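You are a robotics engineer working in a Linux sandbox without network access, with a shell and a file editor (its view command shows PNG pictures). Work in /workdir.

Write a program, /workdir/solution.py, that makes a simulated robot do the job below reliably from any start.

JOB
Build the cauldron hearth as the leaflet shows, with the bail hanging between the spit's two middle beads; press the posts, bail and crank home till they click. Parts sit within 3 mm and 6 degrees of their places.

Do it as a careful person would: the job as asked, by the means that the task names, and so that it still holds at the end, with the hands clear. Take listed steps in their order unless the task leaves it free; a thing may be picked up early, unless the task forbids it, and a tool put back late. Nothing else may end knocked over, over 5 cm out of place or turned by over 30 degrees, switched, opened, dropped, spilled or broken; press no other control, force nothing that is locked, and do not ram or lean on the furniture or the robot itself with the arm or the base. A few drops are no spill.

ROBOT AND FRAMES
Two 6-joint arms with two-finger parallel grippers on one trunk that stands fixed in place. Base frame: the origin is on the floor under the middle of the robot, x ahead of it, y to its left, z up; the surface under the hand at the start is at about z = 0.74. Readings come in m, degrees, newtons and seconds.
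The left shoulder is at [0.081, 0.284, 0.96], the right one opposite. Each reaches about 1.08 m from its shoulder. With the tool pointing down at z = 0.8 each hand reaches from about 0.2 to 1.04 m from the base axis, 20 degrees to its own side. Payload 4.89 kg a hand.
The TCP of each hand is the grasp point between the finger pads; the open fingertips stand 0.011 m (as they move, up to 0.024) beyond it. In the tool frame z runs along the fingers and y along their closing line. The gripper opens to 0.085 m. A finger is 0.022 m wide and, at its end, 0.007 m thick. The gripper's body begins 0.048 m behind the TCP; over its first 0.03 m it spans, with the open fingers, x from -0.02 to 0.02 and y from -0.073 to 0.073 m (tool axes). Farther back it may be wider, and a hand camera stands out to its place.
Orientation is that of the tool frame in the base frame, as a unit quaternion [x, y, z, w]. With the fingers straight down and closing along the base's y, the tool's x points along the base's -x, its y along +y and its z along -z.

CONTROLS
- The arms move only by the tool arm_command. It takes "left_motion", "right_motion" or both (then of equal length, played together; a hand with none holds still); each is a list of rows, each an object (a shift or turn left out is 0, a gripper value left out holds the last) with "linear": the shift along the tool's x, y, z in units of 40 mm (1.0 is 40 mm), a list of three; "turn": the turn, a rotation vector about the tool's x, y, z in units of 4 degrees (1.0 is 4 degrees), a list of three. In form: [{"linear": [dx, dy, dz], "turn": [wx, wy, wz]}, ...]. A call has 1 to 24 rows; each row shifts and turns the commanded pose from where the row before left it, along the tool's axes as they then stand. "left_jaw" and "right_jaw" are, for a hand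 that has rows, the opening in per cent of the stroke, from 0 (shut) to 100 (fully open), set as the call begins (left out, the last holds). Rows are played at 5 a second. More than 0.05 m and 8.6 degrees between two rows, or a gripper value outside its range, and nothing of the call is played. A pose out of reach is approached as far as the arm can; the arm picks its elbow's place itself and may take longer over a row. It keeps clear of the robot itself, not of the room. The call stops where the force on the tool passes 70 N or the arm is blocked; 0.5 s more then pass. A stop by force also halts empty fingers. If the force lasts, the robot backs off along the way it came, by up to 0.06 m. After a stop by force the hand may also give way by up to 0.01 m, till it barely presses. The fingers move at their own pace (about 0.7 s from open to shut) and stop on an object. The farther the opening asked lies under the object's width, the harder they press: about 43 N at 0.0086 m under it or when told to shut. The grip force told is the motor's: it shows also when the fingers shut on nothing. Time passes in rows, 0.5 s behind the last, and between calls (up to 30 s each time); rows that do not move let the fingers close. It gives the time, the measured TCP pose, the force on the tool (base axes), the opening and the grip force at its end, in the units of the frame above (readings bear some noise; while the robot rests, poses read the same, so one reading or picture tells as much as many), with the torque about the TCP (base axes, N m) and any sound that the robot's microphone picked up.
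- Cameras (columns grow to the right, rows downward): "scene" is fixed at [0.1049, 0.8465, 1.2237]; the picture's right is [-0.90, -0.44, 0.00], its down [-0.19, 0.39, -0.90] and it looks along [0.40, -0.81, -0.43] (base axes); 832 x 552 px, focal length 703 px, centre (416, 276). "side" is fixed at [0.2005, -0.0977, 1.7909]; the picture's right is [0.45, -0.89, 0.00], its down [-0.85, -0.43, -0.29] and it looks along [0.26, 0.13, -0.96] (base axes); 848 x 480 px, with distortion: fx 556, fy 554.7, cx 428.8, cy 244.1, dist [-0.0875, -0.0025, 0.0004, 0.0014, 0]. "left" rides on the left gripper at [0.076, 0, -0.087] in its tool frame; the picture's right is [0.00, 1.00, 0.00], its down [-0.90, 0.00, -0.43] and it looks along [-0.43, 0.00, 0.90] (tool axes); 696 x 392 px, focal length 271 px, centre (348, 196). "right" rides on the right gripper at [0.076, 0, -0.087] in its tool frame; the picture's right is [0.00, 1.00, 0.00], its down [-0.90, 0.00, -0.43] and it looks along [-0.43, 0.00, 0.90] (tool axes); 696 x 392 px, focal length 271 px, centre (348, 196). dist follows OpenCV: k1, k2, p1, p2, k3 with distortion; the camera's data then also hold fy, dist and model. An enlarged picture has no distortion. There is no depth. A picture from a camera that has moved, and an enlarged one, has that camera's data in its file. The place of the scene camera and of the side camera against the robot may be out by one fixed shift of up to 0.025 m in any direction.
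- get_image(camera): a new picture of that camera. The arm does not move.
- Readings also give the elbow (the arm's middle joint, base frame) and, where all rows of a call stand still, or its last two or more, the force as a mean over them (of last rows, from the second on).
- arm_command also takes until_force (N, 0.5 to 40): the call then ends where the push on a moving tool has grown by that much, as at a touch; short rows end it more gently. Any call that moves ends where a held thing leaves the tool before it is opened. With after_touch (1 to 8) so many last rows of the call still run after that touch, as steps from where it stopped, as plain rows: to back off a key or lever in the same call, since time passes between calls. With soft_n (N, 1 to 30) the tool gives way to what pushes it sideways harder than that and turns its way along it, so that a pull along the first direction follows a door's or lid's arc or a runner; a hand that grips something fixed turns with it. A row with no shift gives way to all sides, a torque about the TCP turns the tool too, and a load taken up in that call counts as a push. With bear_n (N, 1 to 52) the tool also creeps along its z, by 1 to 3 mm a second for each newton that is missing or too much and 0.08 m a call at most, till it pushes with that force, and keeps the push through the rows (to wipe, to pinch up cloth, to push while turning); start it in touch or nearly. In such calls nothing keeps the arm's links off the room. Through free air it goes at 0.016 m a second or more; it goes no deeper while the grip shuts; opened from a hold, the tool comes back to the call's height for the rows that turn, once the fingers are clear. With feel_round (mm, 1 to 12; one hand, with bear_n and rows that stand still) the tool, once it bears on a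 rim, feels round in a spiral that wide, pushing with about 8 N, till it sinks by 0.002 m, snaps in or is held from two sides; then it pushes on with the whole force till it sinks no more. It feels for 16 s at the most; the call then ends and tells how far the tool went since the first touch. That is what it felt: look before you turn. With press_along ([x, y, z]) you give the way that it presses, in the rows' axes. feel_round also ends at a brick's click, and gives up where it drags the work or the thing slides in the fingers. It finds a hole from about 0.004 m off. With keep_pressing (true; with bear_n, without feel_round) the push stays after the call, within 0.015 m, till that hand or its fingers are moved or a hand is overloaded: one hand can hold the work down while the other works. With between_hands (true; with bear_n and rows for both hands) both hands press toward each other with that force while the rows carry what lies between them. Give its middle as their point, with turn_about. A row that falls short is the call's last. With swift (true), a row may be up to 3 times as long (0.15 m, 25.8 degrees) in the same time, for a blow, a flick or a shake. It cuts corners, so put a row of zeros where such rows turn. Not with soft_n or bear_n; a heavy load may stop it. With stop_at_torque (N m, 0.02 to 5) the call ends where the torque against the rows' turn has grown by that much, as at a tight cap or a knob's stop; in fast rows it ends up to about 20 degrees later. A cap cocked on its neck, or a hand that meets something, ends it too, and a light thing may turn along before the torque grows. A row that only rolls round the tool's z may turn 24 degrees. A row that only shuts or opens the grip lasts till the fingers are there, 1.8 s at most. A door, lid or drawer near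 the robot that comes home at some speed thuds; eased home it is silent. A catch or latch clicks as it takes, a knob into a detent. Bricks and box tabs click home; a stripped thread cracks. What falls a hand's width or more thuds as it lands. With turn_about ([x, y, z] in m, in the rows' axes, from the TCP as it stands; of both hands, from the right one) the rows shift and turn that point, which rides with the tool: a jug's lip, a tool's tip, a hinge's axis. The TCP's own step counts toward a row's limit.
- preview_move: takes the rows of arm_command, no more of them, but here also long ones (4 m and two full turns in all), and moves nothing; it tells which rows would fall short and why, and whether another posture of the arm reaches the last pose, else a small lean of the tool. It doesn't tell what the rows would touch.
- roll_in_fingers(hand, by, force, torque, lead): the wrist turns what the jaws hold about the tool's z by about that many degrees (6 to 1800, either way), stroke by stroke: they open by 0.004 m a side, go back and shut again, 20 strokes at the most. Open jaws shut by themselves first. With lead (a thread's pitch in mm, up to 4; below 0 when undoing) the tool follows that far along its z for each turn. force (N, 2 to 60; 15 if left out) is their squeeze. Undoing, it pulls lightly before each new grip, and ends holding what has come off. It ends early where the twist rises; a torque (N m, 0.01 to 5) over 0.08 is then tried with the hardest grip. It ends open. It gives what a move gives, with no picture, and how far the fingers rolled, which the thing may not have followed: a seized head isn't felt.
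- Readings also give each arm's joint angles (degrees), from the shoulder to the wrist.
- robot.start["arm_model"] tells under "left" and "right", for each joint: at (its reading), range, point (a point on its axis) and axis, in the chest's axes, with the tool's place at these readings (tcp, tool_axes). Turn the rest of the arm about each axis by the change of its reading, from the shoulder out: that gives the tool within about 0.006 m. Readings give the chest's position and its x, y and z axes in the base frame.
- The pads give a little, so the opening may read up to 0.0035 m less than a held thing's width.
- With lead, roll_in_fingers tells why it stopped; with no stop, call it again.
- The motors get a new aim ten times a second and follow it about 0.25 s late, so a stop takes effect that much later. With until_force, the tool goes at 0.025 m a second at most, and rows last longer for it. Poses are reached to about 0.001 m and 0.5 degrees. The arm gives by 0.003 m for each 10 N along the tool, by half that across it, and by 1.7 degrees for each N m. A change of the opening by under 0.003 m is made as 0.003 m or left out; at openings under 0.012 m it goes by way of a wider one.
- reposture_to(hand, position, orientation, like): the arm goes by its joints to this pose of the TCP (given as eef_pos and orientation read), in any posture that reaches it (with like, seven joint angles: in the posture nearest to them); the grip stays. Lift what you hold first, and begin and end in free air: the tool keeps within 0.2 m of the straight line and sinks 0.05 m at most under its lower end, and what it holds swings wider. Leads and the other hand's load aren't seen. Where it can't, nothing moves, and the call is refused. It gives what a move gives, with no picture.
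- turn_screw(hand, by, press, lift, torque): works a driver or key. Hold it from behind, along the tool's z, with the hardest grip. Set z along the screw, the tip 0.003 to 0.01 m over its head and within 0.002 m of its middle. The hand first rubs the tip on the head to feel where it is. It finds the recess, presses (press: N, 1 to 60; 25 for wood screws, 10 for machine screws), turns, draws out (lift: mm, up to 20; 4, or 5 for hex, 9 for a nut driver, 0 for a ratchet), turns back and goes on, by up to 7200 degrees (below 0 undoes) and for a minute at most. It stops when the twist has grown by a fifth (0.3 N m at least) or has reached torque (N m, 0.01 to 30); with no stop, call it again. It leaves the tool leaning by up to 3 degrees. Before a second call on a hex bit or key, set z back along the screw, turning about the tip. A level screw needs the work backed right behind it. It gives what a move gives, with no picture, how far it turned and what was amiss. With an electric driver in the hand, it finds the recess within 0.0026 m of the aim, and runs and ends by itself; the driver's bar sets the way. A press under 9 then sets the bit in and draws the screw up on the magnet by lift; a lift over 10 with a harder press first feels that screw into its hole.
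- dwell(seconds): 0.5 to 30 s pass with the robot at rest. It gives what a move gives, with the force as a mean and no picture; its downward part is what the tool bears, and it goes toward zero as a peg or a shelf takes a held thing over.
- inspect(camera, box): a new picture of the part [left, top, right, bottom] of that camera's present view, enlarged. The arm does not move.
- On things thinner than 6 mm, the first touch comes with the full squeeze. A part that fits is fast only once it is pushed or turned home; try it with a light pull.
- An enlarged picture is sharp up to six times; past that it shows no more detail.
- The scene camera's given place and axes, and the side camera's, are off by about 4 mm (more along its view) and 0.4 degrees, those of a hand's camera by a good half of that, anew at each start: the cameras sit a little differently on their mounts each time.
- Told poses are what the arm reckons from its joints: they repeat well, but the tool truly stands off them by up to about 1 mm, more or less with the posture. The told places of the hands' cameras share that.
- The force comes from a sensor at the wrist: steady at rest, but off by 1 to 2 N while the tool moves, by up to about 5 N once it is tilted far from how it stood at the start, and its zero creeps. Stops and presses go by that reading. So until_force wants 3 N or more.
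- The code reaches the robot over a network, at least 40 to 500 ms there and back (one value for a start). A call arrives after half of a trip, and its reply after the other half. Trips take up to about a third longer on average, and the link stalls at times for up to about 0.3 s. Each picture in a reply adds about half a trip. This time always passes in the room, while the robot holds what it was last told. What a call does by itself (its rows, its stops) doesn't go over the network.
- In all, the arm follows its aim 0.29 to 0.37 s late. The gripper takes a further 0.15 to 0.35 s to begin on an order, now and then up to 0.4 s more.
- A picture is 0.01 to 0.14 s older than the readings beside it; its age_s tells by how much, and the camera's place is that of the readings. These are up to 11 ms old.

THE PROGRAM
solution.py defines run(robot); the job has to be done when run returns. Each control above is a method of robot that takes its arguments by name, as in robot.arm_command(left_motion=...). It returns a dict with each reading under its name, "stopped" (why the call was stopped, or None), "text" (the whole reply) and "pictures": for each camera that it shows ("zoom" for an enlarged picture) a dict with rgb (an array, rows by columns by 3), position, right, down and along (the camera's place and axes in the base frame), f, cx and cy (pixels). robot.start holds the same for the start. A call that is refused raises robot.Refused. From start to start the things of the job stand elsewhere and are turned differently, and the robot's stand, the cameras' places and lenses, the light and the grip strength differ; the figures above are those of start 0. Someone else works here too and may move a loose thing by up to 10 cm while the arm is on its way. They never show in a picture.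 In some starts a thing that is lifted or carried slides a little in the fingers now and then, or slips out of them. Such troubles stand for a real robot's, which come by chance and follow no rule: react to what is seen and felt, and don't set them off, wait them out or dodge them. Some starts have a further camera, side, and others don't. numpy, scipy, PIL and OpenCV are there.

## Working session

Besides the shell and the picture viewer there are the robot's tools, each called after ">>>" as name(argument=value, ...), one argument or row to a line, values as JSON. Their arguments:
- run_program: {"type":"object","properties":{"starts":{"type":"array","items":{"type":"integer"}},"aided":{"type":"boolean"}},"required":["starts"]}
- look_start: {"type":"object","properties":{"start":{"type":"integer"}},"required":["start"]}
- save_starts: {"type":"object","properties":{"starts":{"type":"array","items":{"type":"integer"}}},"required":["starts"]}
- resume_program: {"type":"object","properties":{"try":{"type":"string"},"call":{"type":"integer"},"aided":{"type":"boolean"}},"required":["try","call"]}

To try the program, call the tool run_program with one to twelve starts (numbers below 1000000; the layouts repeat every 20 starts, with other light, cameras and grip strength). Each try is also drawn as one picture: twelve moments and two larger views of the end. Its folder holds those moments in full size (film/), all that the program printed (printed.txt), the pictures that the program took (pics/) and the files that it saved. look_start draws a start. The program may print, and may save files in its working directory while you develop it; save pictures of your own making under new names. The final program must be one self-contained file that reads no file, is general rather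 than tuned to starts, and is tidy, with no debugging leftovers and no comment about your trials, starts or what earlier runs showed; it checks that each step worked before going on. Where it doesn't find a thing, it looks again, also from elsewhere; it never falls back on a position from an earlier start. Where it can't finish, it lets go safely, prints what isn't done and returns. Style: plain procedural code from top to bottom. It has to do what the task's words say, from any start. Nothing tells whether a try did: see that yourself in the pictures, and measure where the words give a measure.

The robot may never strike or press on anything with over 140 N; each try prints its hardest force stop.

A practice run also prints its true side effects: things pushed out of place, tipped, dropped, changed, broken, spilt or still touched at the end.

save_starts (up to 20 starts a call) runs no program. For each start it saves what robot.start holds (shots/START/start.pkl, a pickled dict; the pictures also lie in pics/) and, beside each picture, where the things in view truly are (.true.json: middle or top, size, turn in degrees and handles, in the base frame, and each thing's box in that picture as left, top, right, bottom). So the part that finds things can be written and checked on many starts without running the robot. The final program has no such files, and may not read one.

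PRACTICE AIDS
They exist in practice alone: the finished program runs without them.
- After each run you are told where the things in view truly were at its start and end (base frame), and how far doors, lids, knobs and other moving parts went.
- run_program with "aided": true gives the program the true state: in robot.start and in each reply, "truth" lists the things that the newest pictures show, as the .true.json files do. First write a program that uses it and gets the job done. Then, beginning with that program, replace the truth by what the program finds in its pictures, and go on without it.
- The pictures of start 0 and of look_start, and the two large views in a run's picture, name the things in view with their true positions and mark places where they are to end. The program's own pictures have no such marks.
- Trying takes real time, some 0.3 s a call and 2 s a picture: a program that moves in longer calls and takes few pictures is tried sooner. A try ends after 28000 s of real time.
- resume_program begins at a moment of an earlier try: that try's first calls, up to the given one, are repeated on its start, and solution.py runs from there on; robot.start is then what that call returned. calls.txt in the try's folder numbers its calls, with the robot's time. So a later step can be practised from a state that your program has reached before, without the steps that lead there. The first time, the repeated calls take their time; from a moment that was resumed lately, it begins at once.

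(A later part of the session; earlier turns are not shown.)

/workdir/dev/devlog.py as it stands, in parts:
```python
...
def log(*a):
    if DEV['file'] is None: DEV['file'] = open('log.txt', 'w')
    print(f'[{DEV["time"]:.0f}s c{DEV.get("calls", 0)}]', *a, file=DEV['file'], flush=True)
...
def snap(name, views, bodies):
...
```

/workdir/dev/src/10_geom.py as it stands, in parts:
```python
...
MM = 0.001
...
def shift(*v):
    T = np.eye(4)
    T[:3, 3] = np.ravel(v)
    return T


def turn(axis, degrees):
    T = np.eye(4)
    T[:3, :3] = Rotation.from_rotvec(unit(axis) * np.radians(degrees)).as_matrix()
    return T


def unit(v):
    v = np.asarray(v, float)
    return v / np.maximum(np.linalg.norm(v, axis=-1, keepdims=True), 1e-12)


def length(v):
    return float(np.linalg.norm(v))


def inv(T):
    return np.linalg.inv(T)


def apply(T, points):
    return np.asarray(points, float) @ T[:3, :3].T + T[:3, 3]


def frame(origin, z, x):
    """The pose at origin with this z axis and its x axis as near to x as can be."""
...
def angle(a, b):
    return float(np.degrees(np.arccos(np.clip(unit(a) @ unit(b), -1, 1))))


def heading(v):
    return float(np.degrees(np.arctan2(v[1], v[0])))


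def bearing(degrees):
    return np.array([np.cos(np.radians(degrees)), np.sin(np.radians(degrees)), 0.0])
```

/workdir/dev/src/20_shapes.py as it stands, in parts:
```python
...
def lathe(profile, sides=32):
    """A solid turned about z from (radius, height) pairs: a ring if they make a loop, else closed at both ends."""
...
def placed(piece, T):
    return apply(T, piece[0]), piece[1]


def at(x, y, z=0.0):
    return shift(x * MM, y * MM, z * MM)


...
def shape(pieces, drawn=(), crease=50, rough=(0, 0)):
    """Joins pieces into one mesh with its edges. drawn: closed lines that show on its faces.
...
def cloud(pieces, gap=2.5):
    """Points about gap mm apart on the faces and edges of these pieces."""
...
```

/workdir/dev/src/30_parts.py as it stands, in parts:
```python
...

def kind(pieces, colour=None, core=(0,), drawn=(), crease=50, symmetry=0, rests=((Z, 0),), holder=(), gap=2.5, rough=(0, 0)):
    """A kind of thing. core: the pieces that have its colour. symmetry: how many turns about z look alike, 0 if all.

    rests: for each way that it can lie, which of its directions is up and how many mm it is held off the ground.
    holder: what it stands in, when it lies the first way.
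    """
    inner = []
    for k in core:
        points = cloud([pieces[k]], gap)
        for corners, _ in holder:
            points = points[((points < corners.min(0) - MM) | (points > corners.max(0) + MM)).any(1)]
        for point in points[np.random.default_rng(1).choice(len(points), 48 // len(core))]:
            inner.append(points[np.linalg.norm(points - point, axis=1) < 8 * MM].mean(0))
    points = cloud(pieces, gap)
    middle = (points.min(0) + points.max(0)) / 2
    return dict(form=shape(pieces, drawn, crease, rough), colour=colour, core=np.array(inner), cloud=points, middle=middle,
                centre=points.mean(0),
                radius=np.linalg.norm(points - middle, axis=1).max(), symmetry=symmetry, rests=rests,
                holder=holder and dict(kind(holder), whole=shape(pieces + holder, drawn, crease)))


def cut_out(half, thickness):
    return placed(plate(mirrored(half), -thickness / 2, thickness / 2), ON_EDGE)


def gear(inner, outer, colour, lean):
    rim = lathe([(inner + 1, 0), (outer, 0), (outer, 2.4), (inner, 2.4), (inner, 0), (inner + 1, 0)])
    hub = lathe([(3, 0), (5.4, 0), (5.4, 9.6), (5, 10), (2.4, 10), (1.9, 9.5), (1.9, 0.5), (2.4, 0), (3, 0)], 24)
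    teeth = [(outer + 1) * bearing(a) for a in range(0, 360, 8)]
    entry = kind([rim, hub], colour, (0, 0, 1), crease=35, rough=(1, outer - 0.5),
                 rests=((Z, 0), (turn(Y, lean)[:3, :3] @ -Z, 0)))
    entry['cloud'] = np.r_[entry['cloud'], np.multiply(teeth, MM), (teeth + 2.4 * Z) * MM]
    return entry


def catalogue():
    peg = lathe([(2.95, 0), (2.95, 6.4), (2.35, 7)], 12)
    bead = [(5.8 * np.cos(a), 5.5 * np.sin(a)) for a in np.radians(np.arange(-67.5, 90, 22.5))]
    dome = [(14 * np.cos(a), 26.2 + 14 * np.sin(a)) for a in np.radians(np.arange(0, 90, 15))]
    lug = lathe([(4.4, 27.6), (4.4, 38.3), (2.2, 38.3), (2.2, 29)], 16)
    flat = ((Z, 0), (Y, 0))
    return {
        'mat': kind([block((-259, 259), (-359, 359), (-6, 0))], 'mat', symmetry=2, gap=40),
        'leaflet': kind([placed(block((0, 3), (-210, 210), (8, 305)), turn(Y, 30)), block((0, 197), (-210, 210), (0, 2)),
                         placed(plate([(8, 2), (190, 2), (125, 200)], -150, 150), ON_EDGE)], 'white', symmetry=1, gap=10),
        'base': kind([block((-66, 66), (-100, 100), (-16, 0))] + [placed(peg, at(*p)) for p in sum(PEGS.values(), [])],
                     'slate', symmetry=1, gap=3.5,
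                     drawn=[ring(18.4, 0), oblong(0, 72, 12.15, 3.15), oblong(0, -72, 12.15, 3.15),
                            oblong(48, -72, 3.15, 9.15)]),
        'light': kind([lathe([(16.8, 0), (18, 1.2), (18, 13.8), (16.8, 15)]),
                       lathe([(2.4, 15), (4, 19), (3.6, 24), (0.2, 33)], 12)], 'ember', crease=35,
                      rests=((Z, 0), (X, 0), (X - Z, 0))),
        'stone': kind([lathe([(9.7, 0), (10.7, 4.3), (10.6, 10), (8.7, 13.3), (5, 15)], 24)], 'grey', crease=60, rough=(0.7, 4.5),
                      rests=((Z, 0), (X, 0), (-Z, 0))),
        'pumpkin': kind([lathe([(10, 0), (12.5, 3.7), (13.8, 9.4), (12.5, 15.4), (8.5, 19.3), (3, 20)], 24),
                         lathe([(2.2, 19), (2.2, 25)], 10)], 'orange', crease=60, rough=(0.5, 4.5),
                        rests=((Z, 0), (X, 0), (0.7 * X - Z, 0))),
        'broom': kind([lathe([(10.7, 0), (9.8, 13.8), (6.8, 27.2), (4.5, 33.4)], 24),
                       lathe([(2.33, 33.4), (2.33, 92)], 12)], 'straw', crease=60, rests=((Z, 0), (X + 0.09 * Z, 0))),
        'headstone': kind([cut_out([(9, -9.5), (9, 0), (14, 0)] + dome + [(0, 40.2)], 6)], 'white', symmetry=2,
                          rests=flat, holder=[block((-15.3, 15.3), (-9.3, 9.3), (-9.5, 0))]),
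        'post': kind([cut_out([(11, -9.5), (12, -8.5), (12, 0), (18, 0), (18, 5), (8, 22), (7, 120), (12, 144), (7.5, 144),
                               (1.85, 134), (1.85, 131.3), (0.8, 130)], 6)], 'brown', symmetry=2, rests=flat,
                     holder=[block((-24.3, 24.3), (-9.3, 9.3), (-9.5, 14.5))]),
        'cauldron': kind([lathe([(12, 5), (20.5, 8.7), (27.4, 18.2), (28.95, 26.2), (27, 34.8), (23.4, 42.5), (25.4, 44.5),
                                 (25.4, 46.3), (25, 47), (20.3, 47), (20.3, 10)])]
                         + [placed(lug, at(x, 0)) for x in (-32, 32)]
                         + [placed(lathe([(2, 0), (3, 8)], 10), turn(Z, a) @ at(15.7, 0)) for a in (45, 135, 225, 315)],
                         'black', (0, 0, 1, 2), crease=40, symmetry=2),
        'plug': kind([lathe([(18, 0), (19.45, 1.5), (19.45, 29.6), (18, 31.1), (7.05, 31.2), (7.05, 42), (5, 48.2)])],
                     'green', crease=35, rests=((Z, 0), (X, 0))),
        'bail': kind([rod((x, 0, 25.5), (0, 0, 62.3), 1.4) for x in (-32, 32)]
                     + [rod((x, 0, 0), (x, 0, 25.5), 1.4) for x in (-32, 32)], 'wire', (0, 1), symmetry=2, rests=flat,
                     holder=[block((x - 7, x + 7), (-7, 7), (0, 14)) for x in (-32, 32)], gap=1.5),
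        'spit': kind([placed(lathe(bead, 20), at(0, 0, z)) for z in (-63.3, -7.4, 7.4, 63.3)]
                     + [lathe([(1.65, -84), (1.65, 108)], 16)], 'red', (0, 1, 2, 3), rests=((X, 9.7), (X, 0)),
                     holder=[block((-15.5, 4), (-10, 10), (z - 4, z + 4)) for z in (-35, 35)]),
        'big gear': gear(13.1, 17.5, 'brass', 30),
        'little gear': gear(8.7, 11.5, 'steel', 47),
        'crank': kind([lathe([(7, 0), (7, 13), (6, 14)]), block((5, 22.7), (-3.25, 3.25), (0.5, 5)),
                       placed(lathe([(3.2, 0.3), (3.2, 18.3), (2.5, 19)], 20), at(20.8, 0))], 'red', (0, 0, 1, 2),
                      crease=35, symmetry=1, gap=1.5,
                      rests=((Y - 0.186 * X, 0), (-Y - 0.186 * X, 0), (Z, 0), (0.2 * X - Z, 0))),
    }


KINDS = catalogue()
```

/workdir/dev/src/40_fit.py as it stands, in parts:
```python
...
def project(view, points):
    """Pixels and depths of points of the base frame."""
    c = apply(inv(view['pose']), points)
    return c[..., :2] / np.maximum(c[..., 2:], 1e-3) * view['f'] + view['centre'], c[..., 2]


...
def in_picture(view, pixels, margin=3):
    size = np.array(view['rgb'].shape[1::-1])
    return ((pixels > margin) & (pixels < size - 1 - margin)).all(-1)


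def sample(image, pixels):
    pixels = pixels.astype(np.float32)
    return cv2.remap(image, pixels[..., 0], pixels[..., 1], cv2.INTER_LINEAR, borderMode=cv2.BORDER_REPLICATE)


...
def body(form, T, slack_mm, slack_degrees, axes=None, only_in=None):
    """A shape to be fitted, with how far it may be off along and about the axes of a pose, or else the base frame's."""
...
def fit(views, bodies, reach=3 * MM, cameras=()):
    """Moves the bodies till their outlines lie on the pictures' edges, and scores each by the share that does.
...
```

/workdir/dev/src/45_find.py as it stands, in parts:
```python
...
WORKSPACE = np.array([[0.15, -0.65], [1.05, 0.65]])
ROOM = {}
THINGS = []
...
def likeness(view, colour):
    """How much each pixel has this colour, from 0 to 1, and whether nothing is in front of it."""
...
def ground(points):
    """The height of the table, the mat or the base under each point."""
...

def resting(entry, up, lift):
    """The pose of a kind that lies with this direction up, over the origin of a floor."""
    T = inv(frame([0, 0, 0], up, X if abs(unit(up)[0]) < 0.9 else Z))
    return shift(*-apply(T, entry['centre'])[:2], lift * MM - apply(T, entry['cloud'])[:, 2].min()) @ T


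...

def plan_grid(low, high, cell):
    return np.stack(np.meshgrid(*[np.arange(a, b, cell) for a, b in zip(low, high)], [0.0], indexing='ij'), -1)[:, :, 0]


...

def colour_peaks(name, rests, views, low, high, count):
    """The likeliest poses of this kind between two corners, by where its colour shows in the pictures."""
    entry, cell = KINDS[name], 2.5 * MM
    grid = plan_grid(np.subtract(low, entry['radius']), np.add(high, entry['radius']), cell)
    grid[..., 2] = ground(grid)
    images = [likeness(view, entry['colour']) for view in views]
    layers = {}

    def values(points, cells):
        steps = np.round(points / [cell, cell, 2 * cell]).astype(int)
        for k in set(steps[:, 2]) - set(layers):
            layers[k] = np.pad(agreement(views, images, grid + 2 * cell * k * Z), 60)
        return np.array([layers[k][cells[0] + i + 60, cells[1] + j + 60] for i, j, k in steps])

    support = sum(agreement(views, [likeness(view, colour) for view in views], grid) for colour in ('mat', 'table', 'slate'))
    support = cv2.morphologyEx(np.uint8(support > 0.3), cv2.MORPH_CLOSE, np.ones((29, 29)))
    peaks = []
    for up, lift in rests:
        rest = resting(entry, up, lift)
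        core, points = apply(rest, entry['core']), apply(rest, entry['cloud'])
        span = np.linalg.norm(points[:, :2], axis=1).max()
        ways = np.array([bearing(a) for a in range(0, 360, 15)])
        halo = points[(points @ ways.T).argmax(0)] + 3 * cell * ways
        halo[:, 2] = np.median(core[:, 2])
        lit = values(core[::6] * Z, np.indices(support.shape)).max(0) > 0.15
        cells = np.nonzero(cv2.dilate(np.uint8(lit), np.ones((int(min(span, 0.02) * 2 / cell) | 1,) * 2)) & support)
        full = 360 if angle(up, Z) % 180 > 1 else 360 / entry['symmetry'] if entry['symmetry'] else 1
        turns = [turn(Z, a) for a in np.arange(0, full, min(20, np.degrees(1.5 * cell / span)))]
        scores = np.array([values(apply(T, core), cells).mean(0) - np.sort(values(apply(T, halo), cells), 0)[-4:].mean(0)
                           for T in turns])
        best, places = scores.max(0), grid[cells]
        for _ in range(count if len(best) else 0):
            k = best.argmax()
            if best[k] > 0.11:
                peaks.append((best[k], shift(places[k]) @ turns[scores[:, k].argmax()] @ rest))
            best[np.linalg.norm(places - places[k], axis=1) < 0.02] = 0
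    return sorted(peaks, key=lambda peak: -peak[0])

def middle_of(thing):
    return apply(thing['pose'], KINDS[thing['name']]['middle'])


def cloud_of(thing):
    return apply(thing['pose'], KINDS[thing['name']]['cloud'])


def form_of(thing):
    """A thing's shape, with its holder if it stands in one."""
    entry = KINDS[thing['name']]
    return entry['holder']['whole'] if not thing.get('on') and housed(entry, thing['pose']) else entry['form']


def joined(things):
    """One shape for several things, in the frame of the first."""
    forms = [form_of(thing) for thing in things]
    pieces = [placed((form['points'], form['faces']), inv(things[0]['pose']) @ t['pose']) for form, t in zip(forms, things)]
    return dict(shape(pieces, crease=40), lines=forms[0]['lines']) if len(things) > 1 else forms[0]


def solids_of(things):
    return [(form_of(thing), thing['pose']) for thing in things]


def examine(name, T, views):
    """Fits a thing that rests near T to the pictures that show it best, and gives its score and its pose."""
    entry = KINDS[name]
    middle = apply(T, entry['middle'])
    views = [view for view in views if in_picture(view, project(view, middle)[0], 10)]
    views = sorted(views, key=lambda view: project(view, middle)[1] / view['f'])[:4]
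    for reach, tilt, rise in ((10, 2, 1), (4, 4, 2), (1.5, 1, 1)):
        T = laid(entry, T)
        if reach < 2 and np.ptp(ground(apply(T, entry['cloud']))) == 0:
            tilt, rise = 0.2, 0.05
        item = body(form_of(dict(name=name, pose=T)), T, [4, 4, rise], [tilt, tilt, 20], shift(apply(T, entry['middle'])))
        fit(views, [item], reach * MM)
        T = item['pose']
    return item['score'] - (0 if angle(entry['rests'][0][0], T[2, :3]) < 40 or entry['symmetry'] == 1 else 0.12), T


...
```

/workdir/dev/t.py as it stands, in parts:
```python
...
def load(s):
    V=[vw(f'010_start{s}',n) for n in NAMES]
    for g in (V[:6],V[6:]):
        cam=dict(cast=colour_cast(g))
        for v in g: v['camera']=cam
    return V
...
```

```bash
cd /workdir && cat dev/t.py dev/t2.py | cut -c1-220 | head -70; python3 - <<'E'
import json
for s in range(20):
    tr={}
    for c in ('scene','side','left','right'):
        try: d=json.load(open(f'shots/{s}/pics/000_{c}.true.json'))
        except Exception as e: continue
        for t in d['things']: tr.setdefault(t['name'],t)
    if s==0: print(list(tr))
    g=lambda k:[ (v['centre'][:2],v['yaw']) for n,v in tr.items() if k(n)][:1]
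    print(s,'base',g(lambda n:'base' in n),'spit',g(lambda n:n=='beaded spit'),'caul',g(lambda n:n.endswith('cauldron')))
E
```

```text
from util import *
load_src(globals()); G=globals()
import time
AP=pickle.load(open('/tmp/allposes.pkl','rb'))
def load(s):
    V=[vw(f'010_start{s}',n) for n in NAMES]
    for g in (V[:6],V[6:]):
        cam=dict(cast=colour_cast(g))
        for v in g: v['camera']=cam
    return V
def leaf(w=210,h=305,l=8,d=198,fw=210,fz=4,f0=0): return shape([placed(block((0, 3), (-w, w), (l, h)), turn(Y, 30)), block((f0, d), (-fw, fw), (0, fz))])
if __name__=='__main__':
  ims=[]
  for s in map(int,sys.argv[1:]):
    V=load(s); ROOM.clear(); ROOM['table']=0.74
    B=[T for k,T in AP[s] if k=='base'][0]
    rel=lambda T:(np.round((inv(B)@T)[:3,3]*1e3).tolist(),round(heading((inv(B)@T)[:3,0]),1))
    t=time.time()
    P=patch(V,'mat',0.746); M=squared_up(P); M=M@shift(apply(inv(M),P)[:,0].min()+0.259,0,0)
    Bb=squared_up(patch(V,'slate',0.762))
    W=apply(inv(M),patch(V,'white',0.75)); f=np.percentile(W[:,0],0.5); y=W[W[:,0]<f+0.03,1]
    L=M@shift(f,(y.min()+y.max())/2,0)
    print(s,rel(M),rel(Bb),rel(L),round(time.time()-t,1))
    l=body(leaf(),B@at(130,0,-16),[10,10,0.3],[0.1,0.1,2]); fit(V,[l],8e-3); print(rel(l['pose']),l['score'])
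    if s in (0,4):
        refine(G,leaf,defaults(leaf),[(V,l,[])],reach=4e-3,prior=5)
        ims+=[overlay(G,V[k],[l]) for k in (0,1,6)]
  tile(ims,2)
from t import *
def prep(s):
    V=load(s); B=[T for k,T in AP[s] if k=='base'][0]
    F=[vw(f'010_start{s}',h+'_fingers') for h in ('left','right')]
    fb=[body(fingers(f['width']),f['tool'],0.05,0.02,only_in=f) for f in F]
    for f,b in zip(F,fb): fit([f],[b],6e-3,[([f],3,0.05)])
    for f,g in zip(F,(V[:6],V[6:])):
        for v in g: v['pose']=v['told']@inv(f['told'])@f['pose']
    b=body(KINDS['base']['form'],B,5,[0.1,0.1,3])
    fit(V+F,[b]+fb,3e-3,[(V[:6]+F[:1],3,0.3),(V[6:]+F[1:],3,0.3)])
    B=b['pose']; ROOM.clear(); ROOM.update(table=B[2,3]-0.022,mat=dict(pose=B@at(70,0,-16)),base=dict(pose=B))
    for v in V: v['screens']=[(KINDS['leaflet']['form'],B@at(132,0,-16))]
    return V,B
def who(s,name,T):
    c=KINDS[name]['core'].mean(0)
    d=[(length((apply(T,c)-apply(U,KINDS[k]['core'].mean(0)))[:2]),k) for k,U in AP[s]]; d,k=min(d); return f'{k[:6] if k!=name else "OK"}{d*1e3:.0f}' if d<0.02 else '-'
if __name__=='__main__':
  for s in map(int,sys.argv[1:]):
    V,B=prep(s); print('start',s)
    for name in list(KINDS)[3:]:
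        t=time.time(); n=max(1,len([T for k,T in AP[s] if k==name])); P=colour_peaks(name,V,*WORKSPACE,8); t1=time.time()
        R=[(sc,)+examine(name,T,V) for sc,T in P]
        R.sort(key=lambda r:-r[2])
        print(f'{name:11s}',round(t1-t,1),round(time.time()-t1,1),' '.join(f'{sc*100:.0f}|{e*100:.0f}:{who(s,name,T)}/{angle(T[:3,2],Z):.0f}' for sc,T,e in R[:n+4]))
['hearth base', 'fire light', 'hearth stone', 'small pumpkin', 'toy broom', 'headstone', 'lugged cauldron', 'potion plug', 'beaded spit', 'big spit gear', 'little spit gear']
0 base [([0.484, 0.038], -88.0)] spit [([0.349, 0.022], -178.0)] caul [([0.459, -0.138], 2.0)]
1 base [([0.482, -0.022], -88.0)] spit [([0.348, -0.038], -178.0)] caul [([0.458, -0.197], 2.0)]
2 base [([0.608, 0.068], -93.0)] spit [([0.473, 0.063], 177.0)] caul [([0.569, -0.106], -3.0)]
3 base [([0.603, -0.16], -90.0)] spit [([0.468, -0.171], 180.0)] caul [([0.562, -0.322], 90.0)]
4 base [([0.53, -0.107], -90.0)] spit [([0.395, -0.119], 180.0)] caul [([0.5, -0.282], 0.0)]
5 base [([0.533, -0.092], -91.0)] spit [([0.397, -0.101], 179.0)] caul [([0.499, -0.267], -1.0)]
6 base [([0.58, 0.093], -90.0)] spit [([0.445, 0.081], 180.0)] caul [([0.524, -0.075], 73.0)]
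7 base [([0.431, -0.063], -89.0)] spit [([0.297, -0.078], -179.0)] caul [([0.384, -0.227], 143.0)]
8 base [([0.531, -0.03], -87.0)] spit [([0.397, -0.049], -177.0)] caul [([0.493, -0.196], -16.0)]
9 base [([0.48, 0.043], -90.0)] spit [([0.345, 0.031], 180.0)] caul [([0.369, -0.131], -162.0)]
10 base [([0.557, -0.034], -85.0)] spit [([0.424, -0.057], -175.0)] caul [([0.533, -0.196], -156.0)]
11 base [([0.617, -0.018], -87.0)] spit [([0.483, -0.036], -177.0)] caul [([0.596, -0.194], 3.0)]
12 base [([0.595, -0.024], -96.0)] spit [([0.459, -0.022], 174.0)] caul [([0.56, -0.195], 122.0)]
13 base [([0.43, -0.007], -90.0)] spit [([0.295, -0.019], 180.0)] caul [([0.374, -0.19], 165.0)]
14 base [([0.442, 0.017], -91.0)] spit [([0.307, 0.008], 179.0)] caul [([0.395, -0.166], -59.0)]
15 base [([0.52, -0.014], -88.0)] spit [([0.386, -0.031], -178.0)] caul [([0.466, -0.188], 120.0)]
16 base [([0.43, 0.143], -90.0)] spit [([0.295, 0.131], 180.0)] caul [([0.354, -0.018], 72.0)]
17 base [([0.588, 0.087], -89.0)] spit [([0.453, 0.073], -179.0)] caul [([0.561, -0.088], 1.0)]
18 base [([0.634, -0.032], -87.0)] spit [([0.5, -0.052], -177.0)] caul [([0.544, -0.231], -55.0)]
19 base [([0.668, 0.038], -92.0)] spit [([0.533, 0.03], 178.0)] caul [([0.575, -0.141], 141.0)]
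```

```bash
cd /workdir/dev && mkdir -p old && cp -r src old/src_013 && python3 - <<'E'
import re
p='src/30_parts.py'; s=open(p).read()
a=s.index('def kind('); b=s.index('def cut_out')
s=s[:a]+'''def kind(pieces, colour=None, core=(0,), drawn=(), crease=50, symmetry=0, rests=(Z,), gap=2.5, rough=(0, 0), holder=(), twins=()):
    """A kind of thing. core: the pieces that have its colour. symmetry: how many turns about z look alike, 0 if all.

    rests: for each way that it can lie, which of its directions is up. twins: turns that leave it looking nearly the same.
    holder: what it stands in, the first way up, till it is taken out and becomes the kind under 'bare'.
    """
    inner = []
    for k in core:
        points = cloud([pieces[k]], gap)
        for corners, _ in holder:
            points = points[((points < corners.min(0) - MM) | (points > corners.max(0) + MM)).any(1)]
        for point in points[np.random.default_rng(1).choice(len(points), 48 // len(core))]:
            inner.append(points[np.linalg.norm(points - point, axis=1) < 8 * MM].mean(0))
    points = cloud(pieces, gap)
    middle = (points.min(0) + points.max(0)) / 2
    entry = dict(form=shape(pieces + list(holder), drawn, crease, rough), colour=colour, core=np.array(inner), cloud=points,
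                 middle=middle, centre=points.mean(0), radius=np.linalg.norm(points - middle, axis=1).max(),
                 symmetry=symmetry, rests=rests, twins=twins, lift=0.0)
    if holder:
        stand = cloud(holder)
        entry.update(rests=rests[:1], holder=stand, lift=(points @ rests[0]).min() - (stand @ rests[0]).min(),
                     bare=kind(pieces, colour, core, drawn, crease, symmetry, rests[1:], gap, rough, (), twins))
    return entry


'''+s[b:]
s=s.replace("rests=((Z, 0), (turn(Y, lean)[:3, :3] @ -Z, 0)))","rests=(Z, turn(Y, lean)[:3, :3] @ -Z))")
s=s.replace("    flat = ((Z, 0), (Y, 0))\n","")
s=s.replace("rests=flat","rests=(Z, Y)")
s=s.replace("rests=((Z, 0), (X, 0), (X - Z, 0))","rests=(Z, X, X - Z)").replace("rests=((Z, 0), (X, 0), (-Z, 0))","rests=(Z, X, -Z)")
s=s.replace("rests=((Z, 0), (X, 0), (0.7 * X - Z, 0))","rests=(Z, X, 0.7 * X - Z)").replace("rests=((Z, 0), (X + 0.09 * Z, 0))","rests=(Z, X + 0.09 * Z)")
s=s.replace("rests=((Z, 0), (X, 0))","rests=(Z, X)").replace("rests=((X, 9.7), (X, 0)),","rests=(X, X), twins=[turn(X, 180)],")
s=s.replace("rests=((Y - 0.186 * X, 0), (-Y - 0.186 * X, 0), (Z, 0), (0.2 * X - Z, 0))","rests=(Y - 0.186 * X, -Y - 0.186 * X, Z, 0.2 * X - Z)")
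s=s.replace("lug = lathe([(4.4, 27.6), (4.4, 38.3), (2.2, 38.3), (2.2, 29)], 16)","lug = lathe([(4.4, 27.5), (4.4, 38), (2.2, 38), (2.2, 29)], 16)")
s=s.replace("(25.4, 46.3), (25, 47), (20.3, 47), (20.3, 10)])]","(25.4, 46.3), (25.1, 47), (21, 47), (20, 45.9), (20, 12.5)])]")
s=s.replace("[placed(lug, at(x, 0)) for x in (-32, 32)]","[placed(lug, at(x, 0)) for x in (-32.1, 32.1)]")
open(p,'w').write(s)

p='src/45_find.py'; s=open(p).read()
a=s.index('def resting('); b=s.index('def plan_grid')
s=s[:a]+'''def resting(entry, up):
    """The pose of a kind that lies with this direction up, over the origin of a floor."""
    T = inv(frame([0, 0, 0], up, X if abs(unit(up)[0]) < 0.9 else Z))
    return shift(*-apply(T, entry['centre'])[:2], entry['lift'] - apply(T, entry['cloud'])[:, 2].min()) @ T


def laid(entry, T):
    """T as a thing would lie there: on its nearest side, and tipped if it reaches over an edge."""
    ups = list(unit(entry['rests']))
    if entry['symmetry'] == 0:
        ups = [turn(Z, heading(T[2, :3]))[:3, :3] @ up for up in ups]
    elif entry['symmetry'] == 2:
        ups += [up * [-1, -1, 1] for up in ups]
    centre = apply(T, entry['centre'])

    def set_down(pose, tip):
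        pose = shift(centre) @ tip @ shift(-apply(pose, entry['centre'])) @ pose
        points = apply(pose, entry['cloud'])
        return shift(0, 0, entry['lift'] + (ground(points) - points[:, 2]).max()) @ pose

    def height(pose):
        return apply(pose, entry['centre'])[2]

    now = T[:3, :3] @ min(ups, key=lambda up: angle(up, T[2, :3]))
    T = set_down(T, turn(np.cross(now, Z), angle(now, Z)))
    tips = [turn(bearing(heading(ROOM['mat']['pose'][:3, 0]) + a), 3) for a in range(0, 360, 45)]
    for _ in range(0 if 'holder' in entry else 13):
        tipped = min((set_down(T, tip) for tip in tips), key=height)
        if height(tipped) > height(T) - 0.03 * MM:
            break
        T = tipped
    return T


def ways_round(entry, up, step):
    """The turns about the vertical that look different for a kind that lies with this direction up."""
    full = 360 if angle(up, Z) % 180 > 1 else 360 / entry['symmetry'] if entry['symmetry'] else 1
    return [turn(Z, degrees) for degrees in np.arange(0, full, step)]


'''+s[b:]
s=s.replace("def colour_peaks(name, rests, views, low, high, count):","def colour_peaks(entry, rests, views, count):")
s=s.replace('''    """The likeliest poses of this kind between two corners, by where its colour shows in the pictures."""
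    entry, cell = KINDS[name], 2.5 * MM
    grid = plan_grid(np.subtract(low, entry['radius']), np.add(high, entry['radius']), cell)
''','''    """The likeliest poses of this kind, by where its colour shows in the pictures."""
    cell = 2.5 * MM
    grid = plan_grid(*WORKSPACE, cell)
''')
s=s.replace('''    for up, lift in rests:
        rest = resting(entry, up, lift)''','''    for up in rests:
        rest = resting(entry, up)''')
s=s.replace('''        full = 360 if angle(up, Z) % 180 > 1 else 360 / entry['symmetry'] if entry['symmetry'] else 1
        turns = [turn(Z, a) for a in np.arange(0, full, min(20, np.degrees(1.5 * cell / span)))]
''','''        turns = ways_round(entry, up, min(20, np.degrees(1.5 * cell / span)))
''')
a=s.index('def middle_of')
s=s[:a]+'''def middle_of(thing):
    return apply(thing['pose'], thing['kind']['middle'])


def cloud_of(*things):
    return np.concatenate([apply(thing['pose'], thing['kind']['cloud']) for thing in things])


def beside(things, *excepted):
    return [thing for thing in things if not any(thing is t for t in excepted)]


def family(thing):
    """A thing with all that is fitted to it."""
    return [thing] + [t for part in THINGS if part['on'] is thing for t in family(part)]


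def move_thing(thing, T):
    change = T @ inv(thing['pose'])
    for member in family(thing):
        member['pose'] = change @ member['pose']


def solids_of(things):
    return [(thing['kind']['form'], thing['pose']) for thing in things]


def joined(things):
    """One shape for several things, in the frame of the first."""
    first = things[0]['kind']['form']
    pieces = [placed((form['points'], form['faces']), inv(things[0]['pose']) @ T) for form, T in solids_of(things)]
    return dict(shape(pieces, crease=40), lines=first['lines']) if len(things) > 1 else first


def best_views(point, views):
    """The pictures that show a point in most detail."""
    views = [view for view in views if in_picture(view, project(view, point)[0], 10)]
    return sorted(views, key=lambda view: project(view, point)[1] / view['f'])[:4]


def colour_share(entry, T, views):
    seen = [sample(likeness(view, entry['colour']), project(view, apply(T, entry['core']))[0][None])[..., 0].mean()
            for view in best_views(apply(T, entry['middle']), views)]
    return np.mean(seen or [0.0])


def examine(entry, T, views, twins=True):
    """Fits a thing that rests near T to the pictures that show it best, and gives its score and its pose."""
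    near = best_views(apply(T, entry['middle']), views) if entry['radius'] < 0.09 else views
    for reach, tilt, rise in ((10, 2, 1), (4, 4, 2), (1.5, 1, 1)):
        T = laid(entry, T)
        if reach < 2 and np.ptp(ground(apply(T, entry['cloud']))) == 0:
            tilt, rise = 0.2, 0.05
        item = body(entry['form'], T, [4, 4, rise], [tilt, tilt, 20], shift(apply(T, entry['middle'])))
        fit(near, [item], reach * MM)
        T = item['pose']
    toppled = angle(entry['rests'][0], T[2, :3]) > 40 and entry['symmetry'] == 0 and len(entry['rests']) > 1
    trials = [(item['score'] - 0.12 * toppled, T)]
    for twin in entry['twins'] if twins else ():
        score, U = examine(entry, T @ twin, views, False)
        trials.append((score - 0.015, U))
    return max(trials, key=lambda trial: trial[0])


def find(entry, count, views, known, toppled):
    """The poses of up to count things of this kind, other than the known things."""
    rests = entry['rests'] if toppled or entry['symmetry'] == 1 else entry['rests'][:1]
    taken = cKDTree(cloud_of(*known))

    def vacant(T):
        return np.median(taken.query(apply(T, entry['core']))[0]) > 4 * MM

    peaks = [(score, T) for score, T in colour_peaks(entry, rests, views, 9) if vacant(T)]
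    trials = [(min(1, score / 0.2),) + examine(entry, T, views) for score, T in peaks]
    poses = []
    for colour, edges, T in sorted(trials, key=lambda trial: -trial[0] * trial[1]):
        apart = all(length(apply(T, entry['centre']) - apply(U, entry['centre'])) > 0.018 for U in poses)
        if colour * edges > 0.4 and apart and vacant(T) and len(poses) < count:
            poses.append(T)
    return poses


def refit(thing, views):
    """Fits a loose thing anew, trying the other ways that it can lie too. False if it isn't there."""
    entry = thing['kind']
    trials = [examine(entry, thing['pose'], views)]
    if trials[0][0] < 0.68 and 'holder' not in entry and colour_share(entry, trials[0][1], views) > 0.1:
        place = shift(apply(trials[0][1], entry['centre']))
        trials += [examine(entry, place @ spin @ resting(entry, up), views)
                   for up in entry['rests'] for spin in ways_round(entry, up, 30)]
    score, T = max(trials, key=lambda trial: trial[0])
    there = score > 0.45 and colour_share(entry, T, views) > 0.15
    log('refit', thing['name'], round(score, 2), round(colour_share(entry, T, views), 2), 'moved', (apply(T, entry['centre']) - apply(thing['pose'], entry['centre'])) / MM, 'tilt', round(angle(T[:3, 2], Z), 1), len(trials))
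    snap('refit_' + thing['name'], views if len(views) < 4 else [], [dict(form=entry['form'], pose=T)])
    if there:
        move_thing(thing, T)
    return there
'''
open(p,'w').write(s)
E
grep -n "lift\|rests" src/30_parts.py | cut -c1-150 | tail -14
```

```text
26:                 symmetry=symmetry, rests=rests, twins=twins, lift=0.0)
29:        entry.update(rests=rests[:1], holder=stand, lift=(points @ rests[0]).min() - (stand @ rests[0]).min(),
30:                     bare=kind(pieces, colour, core, drawn, crease, symmetry, rests[1:], gap, rough, (), twins))
43:                 rests=(Z, turn(Y, lean)[:3, :3] @ -Z))
63:                      rests=(Z, X, X - Z)),
65:                      rests=(Z, X, -Z)),
68:                        rests=(Z, X, 0.7 * X - Z)),
70:                       lathe([(2.33, 33.4), (2.33, 92)], 12)], 'straw', crease=60, rests=(Z, X + 0.09 * Z)),
72:                          rests=(Z, Y), holder=[block((-15.3, 15.3), (-9.3, 9.3), (-9.5, 0))]),
74:                               (1.85, 134), (1.85, 131.3), (0.8, 130)], 6)], 'brown', symmetry=2, rests=(Z, Y),
82:                     'green', crease=35, rests=(Z, X)),
84:                     + [rod((x, 0, 0), (x, 0, 25.5), 1.4) for x in (-32, 32)], 'wire', (0, 1), symmetry=2, rests=(Z, Y),
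87:                     + [lathe([(1.65, -84), (1.65, 108)], 16)], 'red', (0, 1, 2, 3), rests=(X, X), twins=[turn(X, 180)],
94:                      rests=(Y - 0.186 * X, -Y - 0.186 * X, Z, 0.2 * X - Z)),
```

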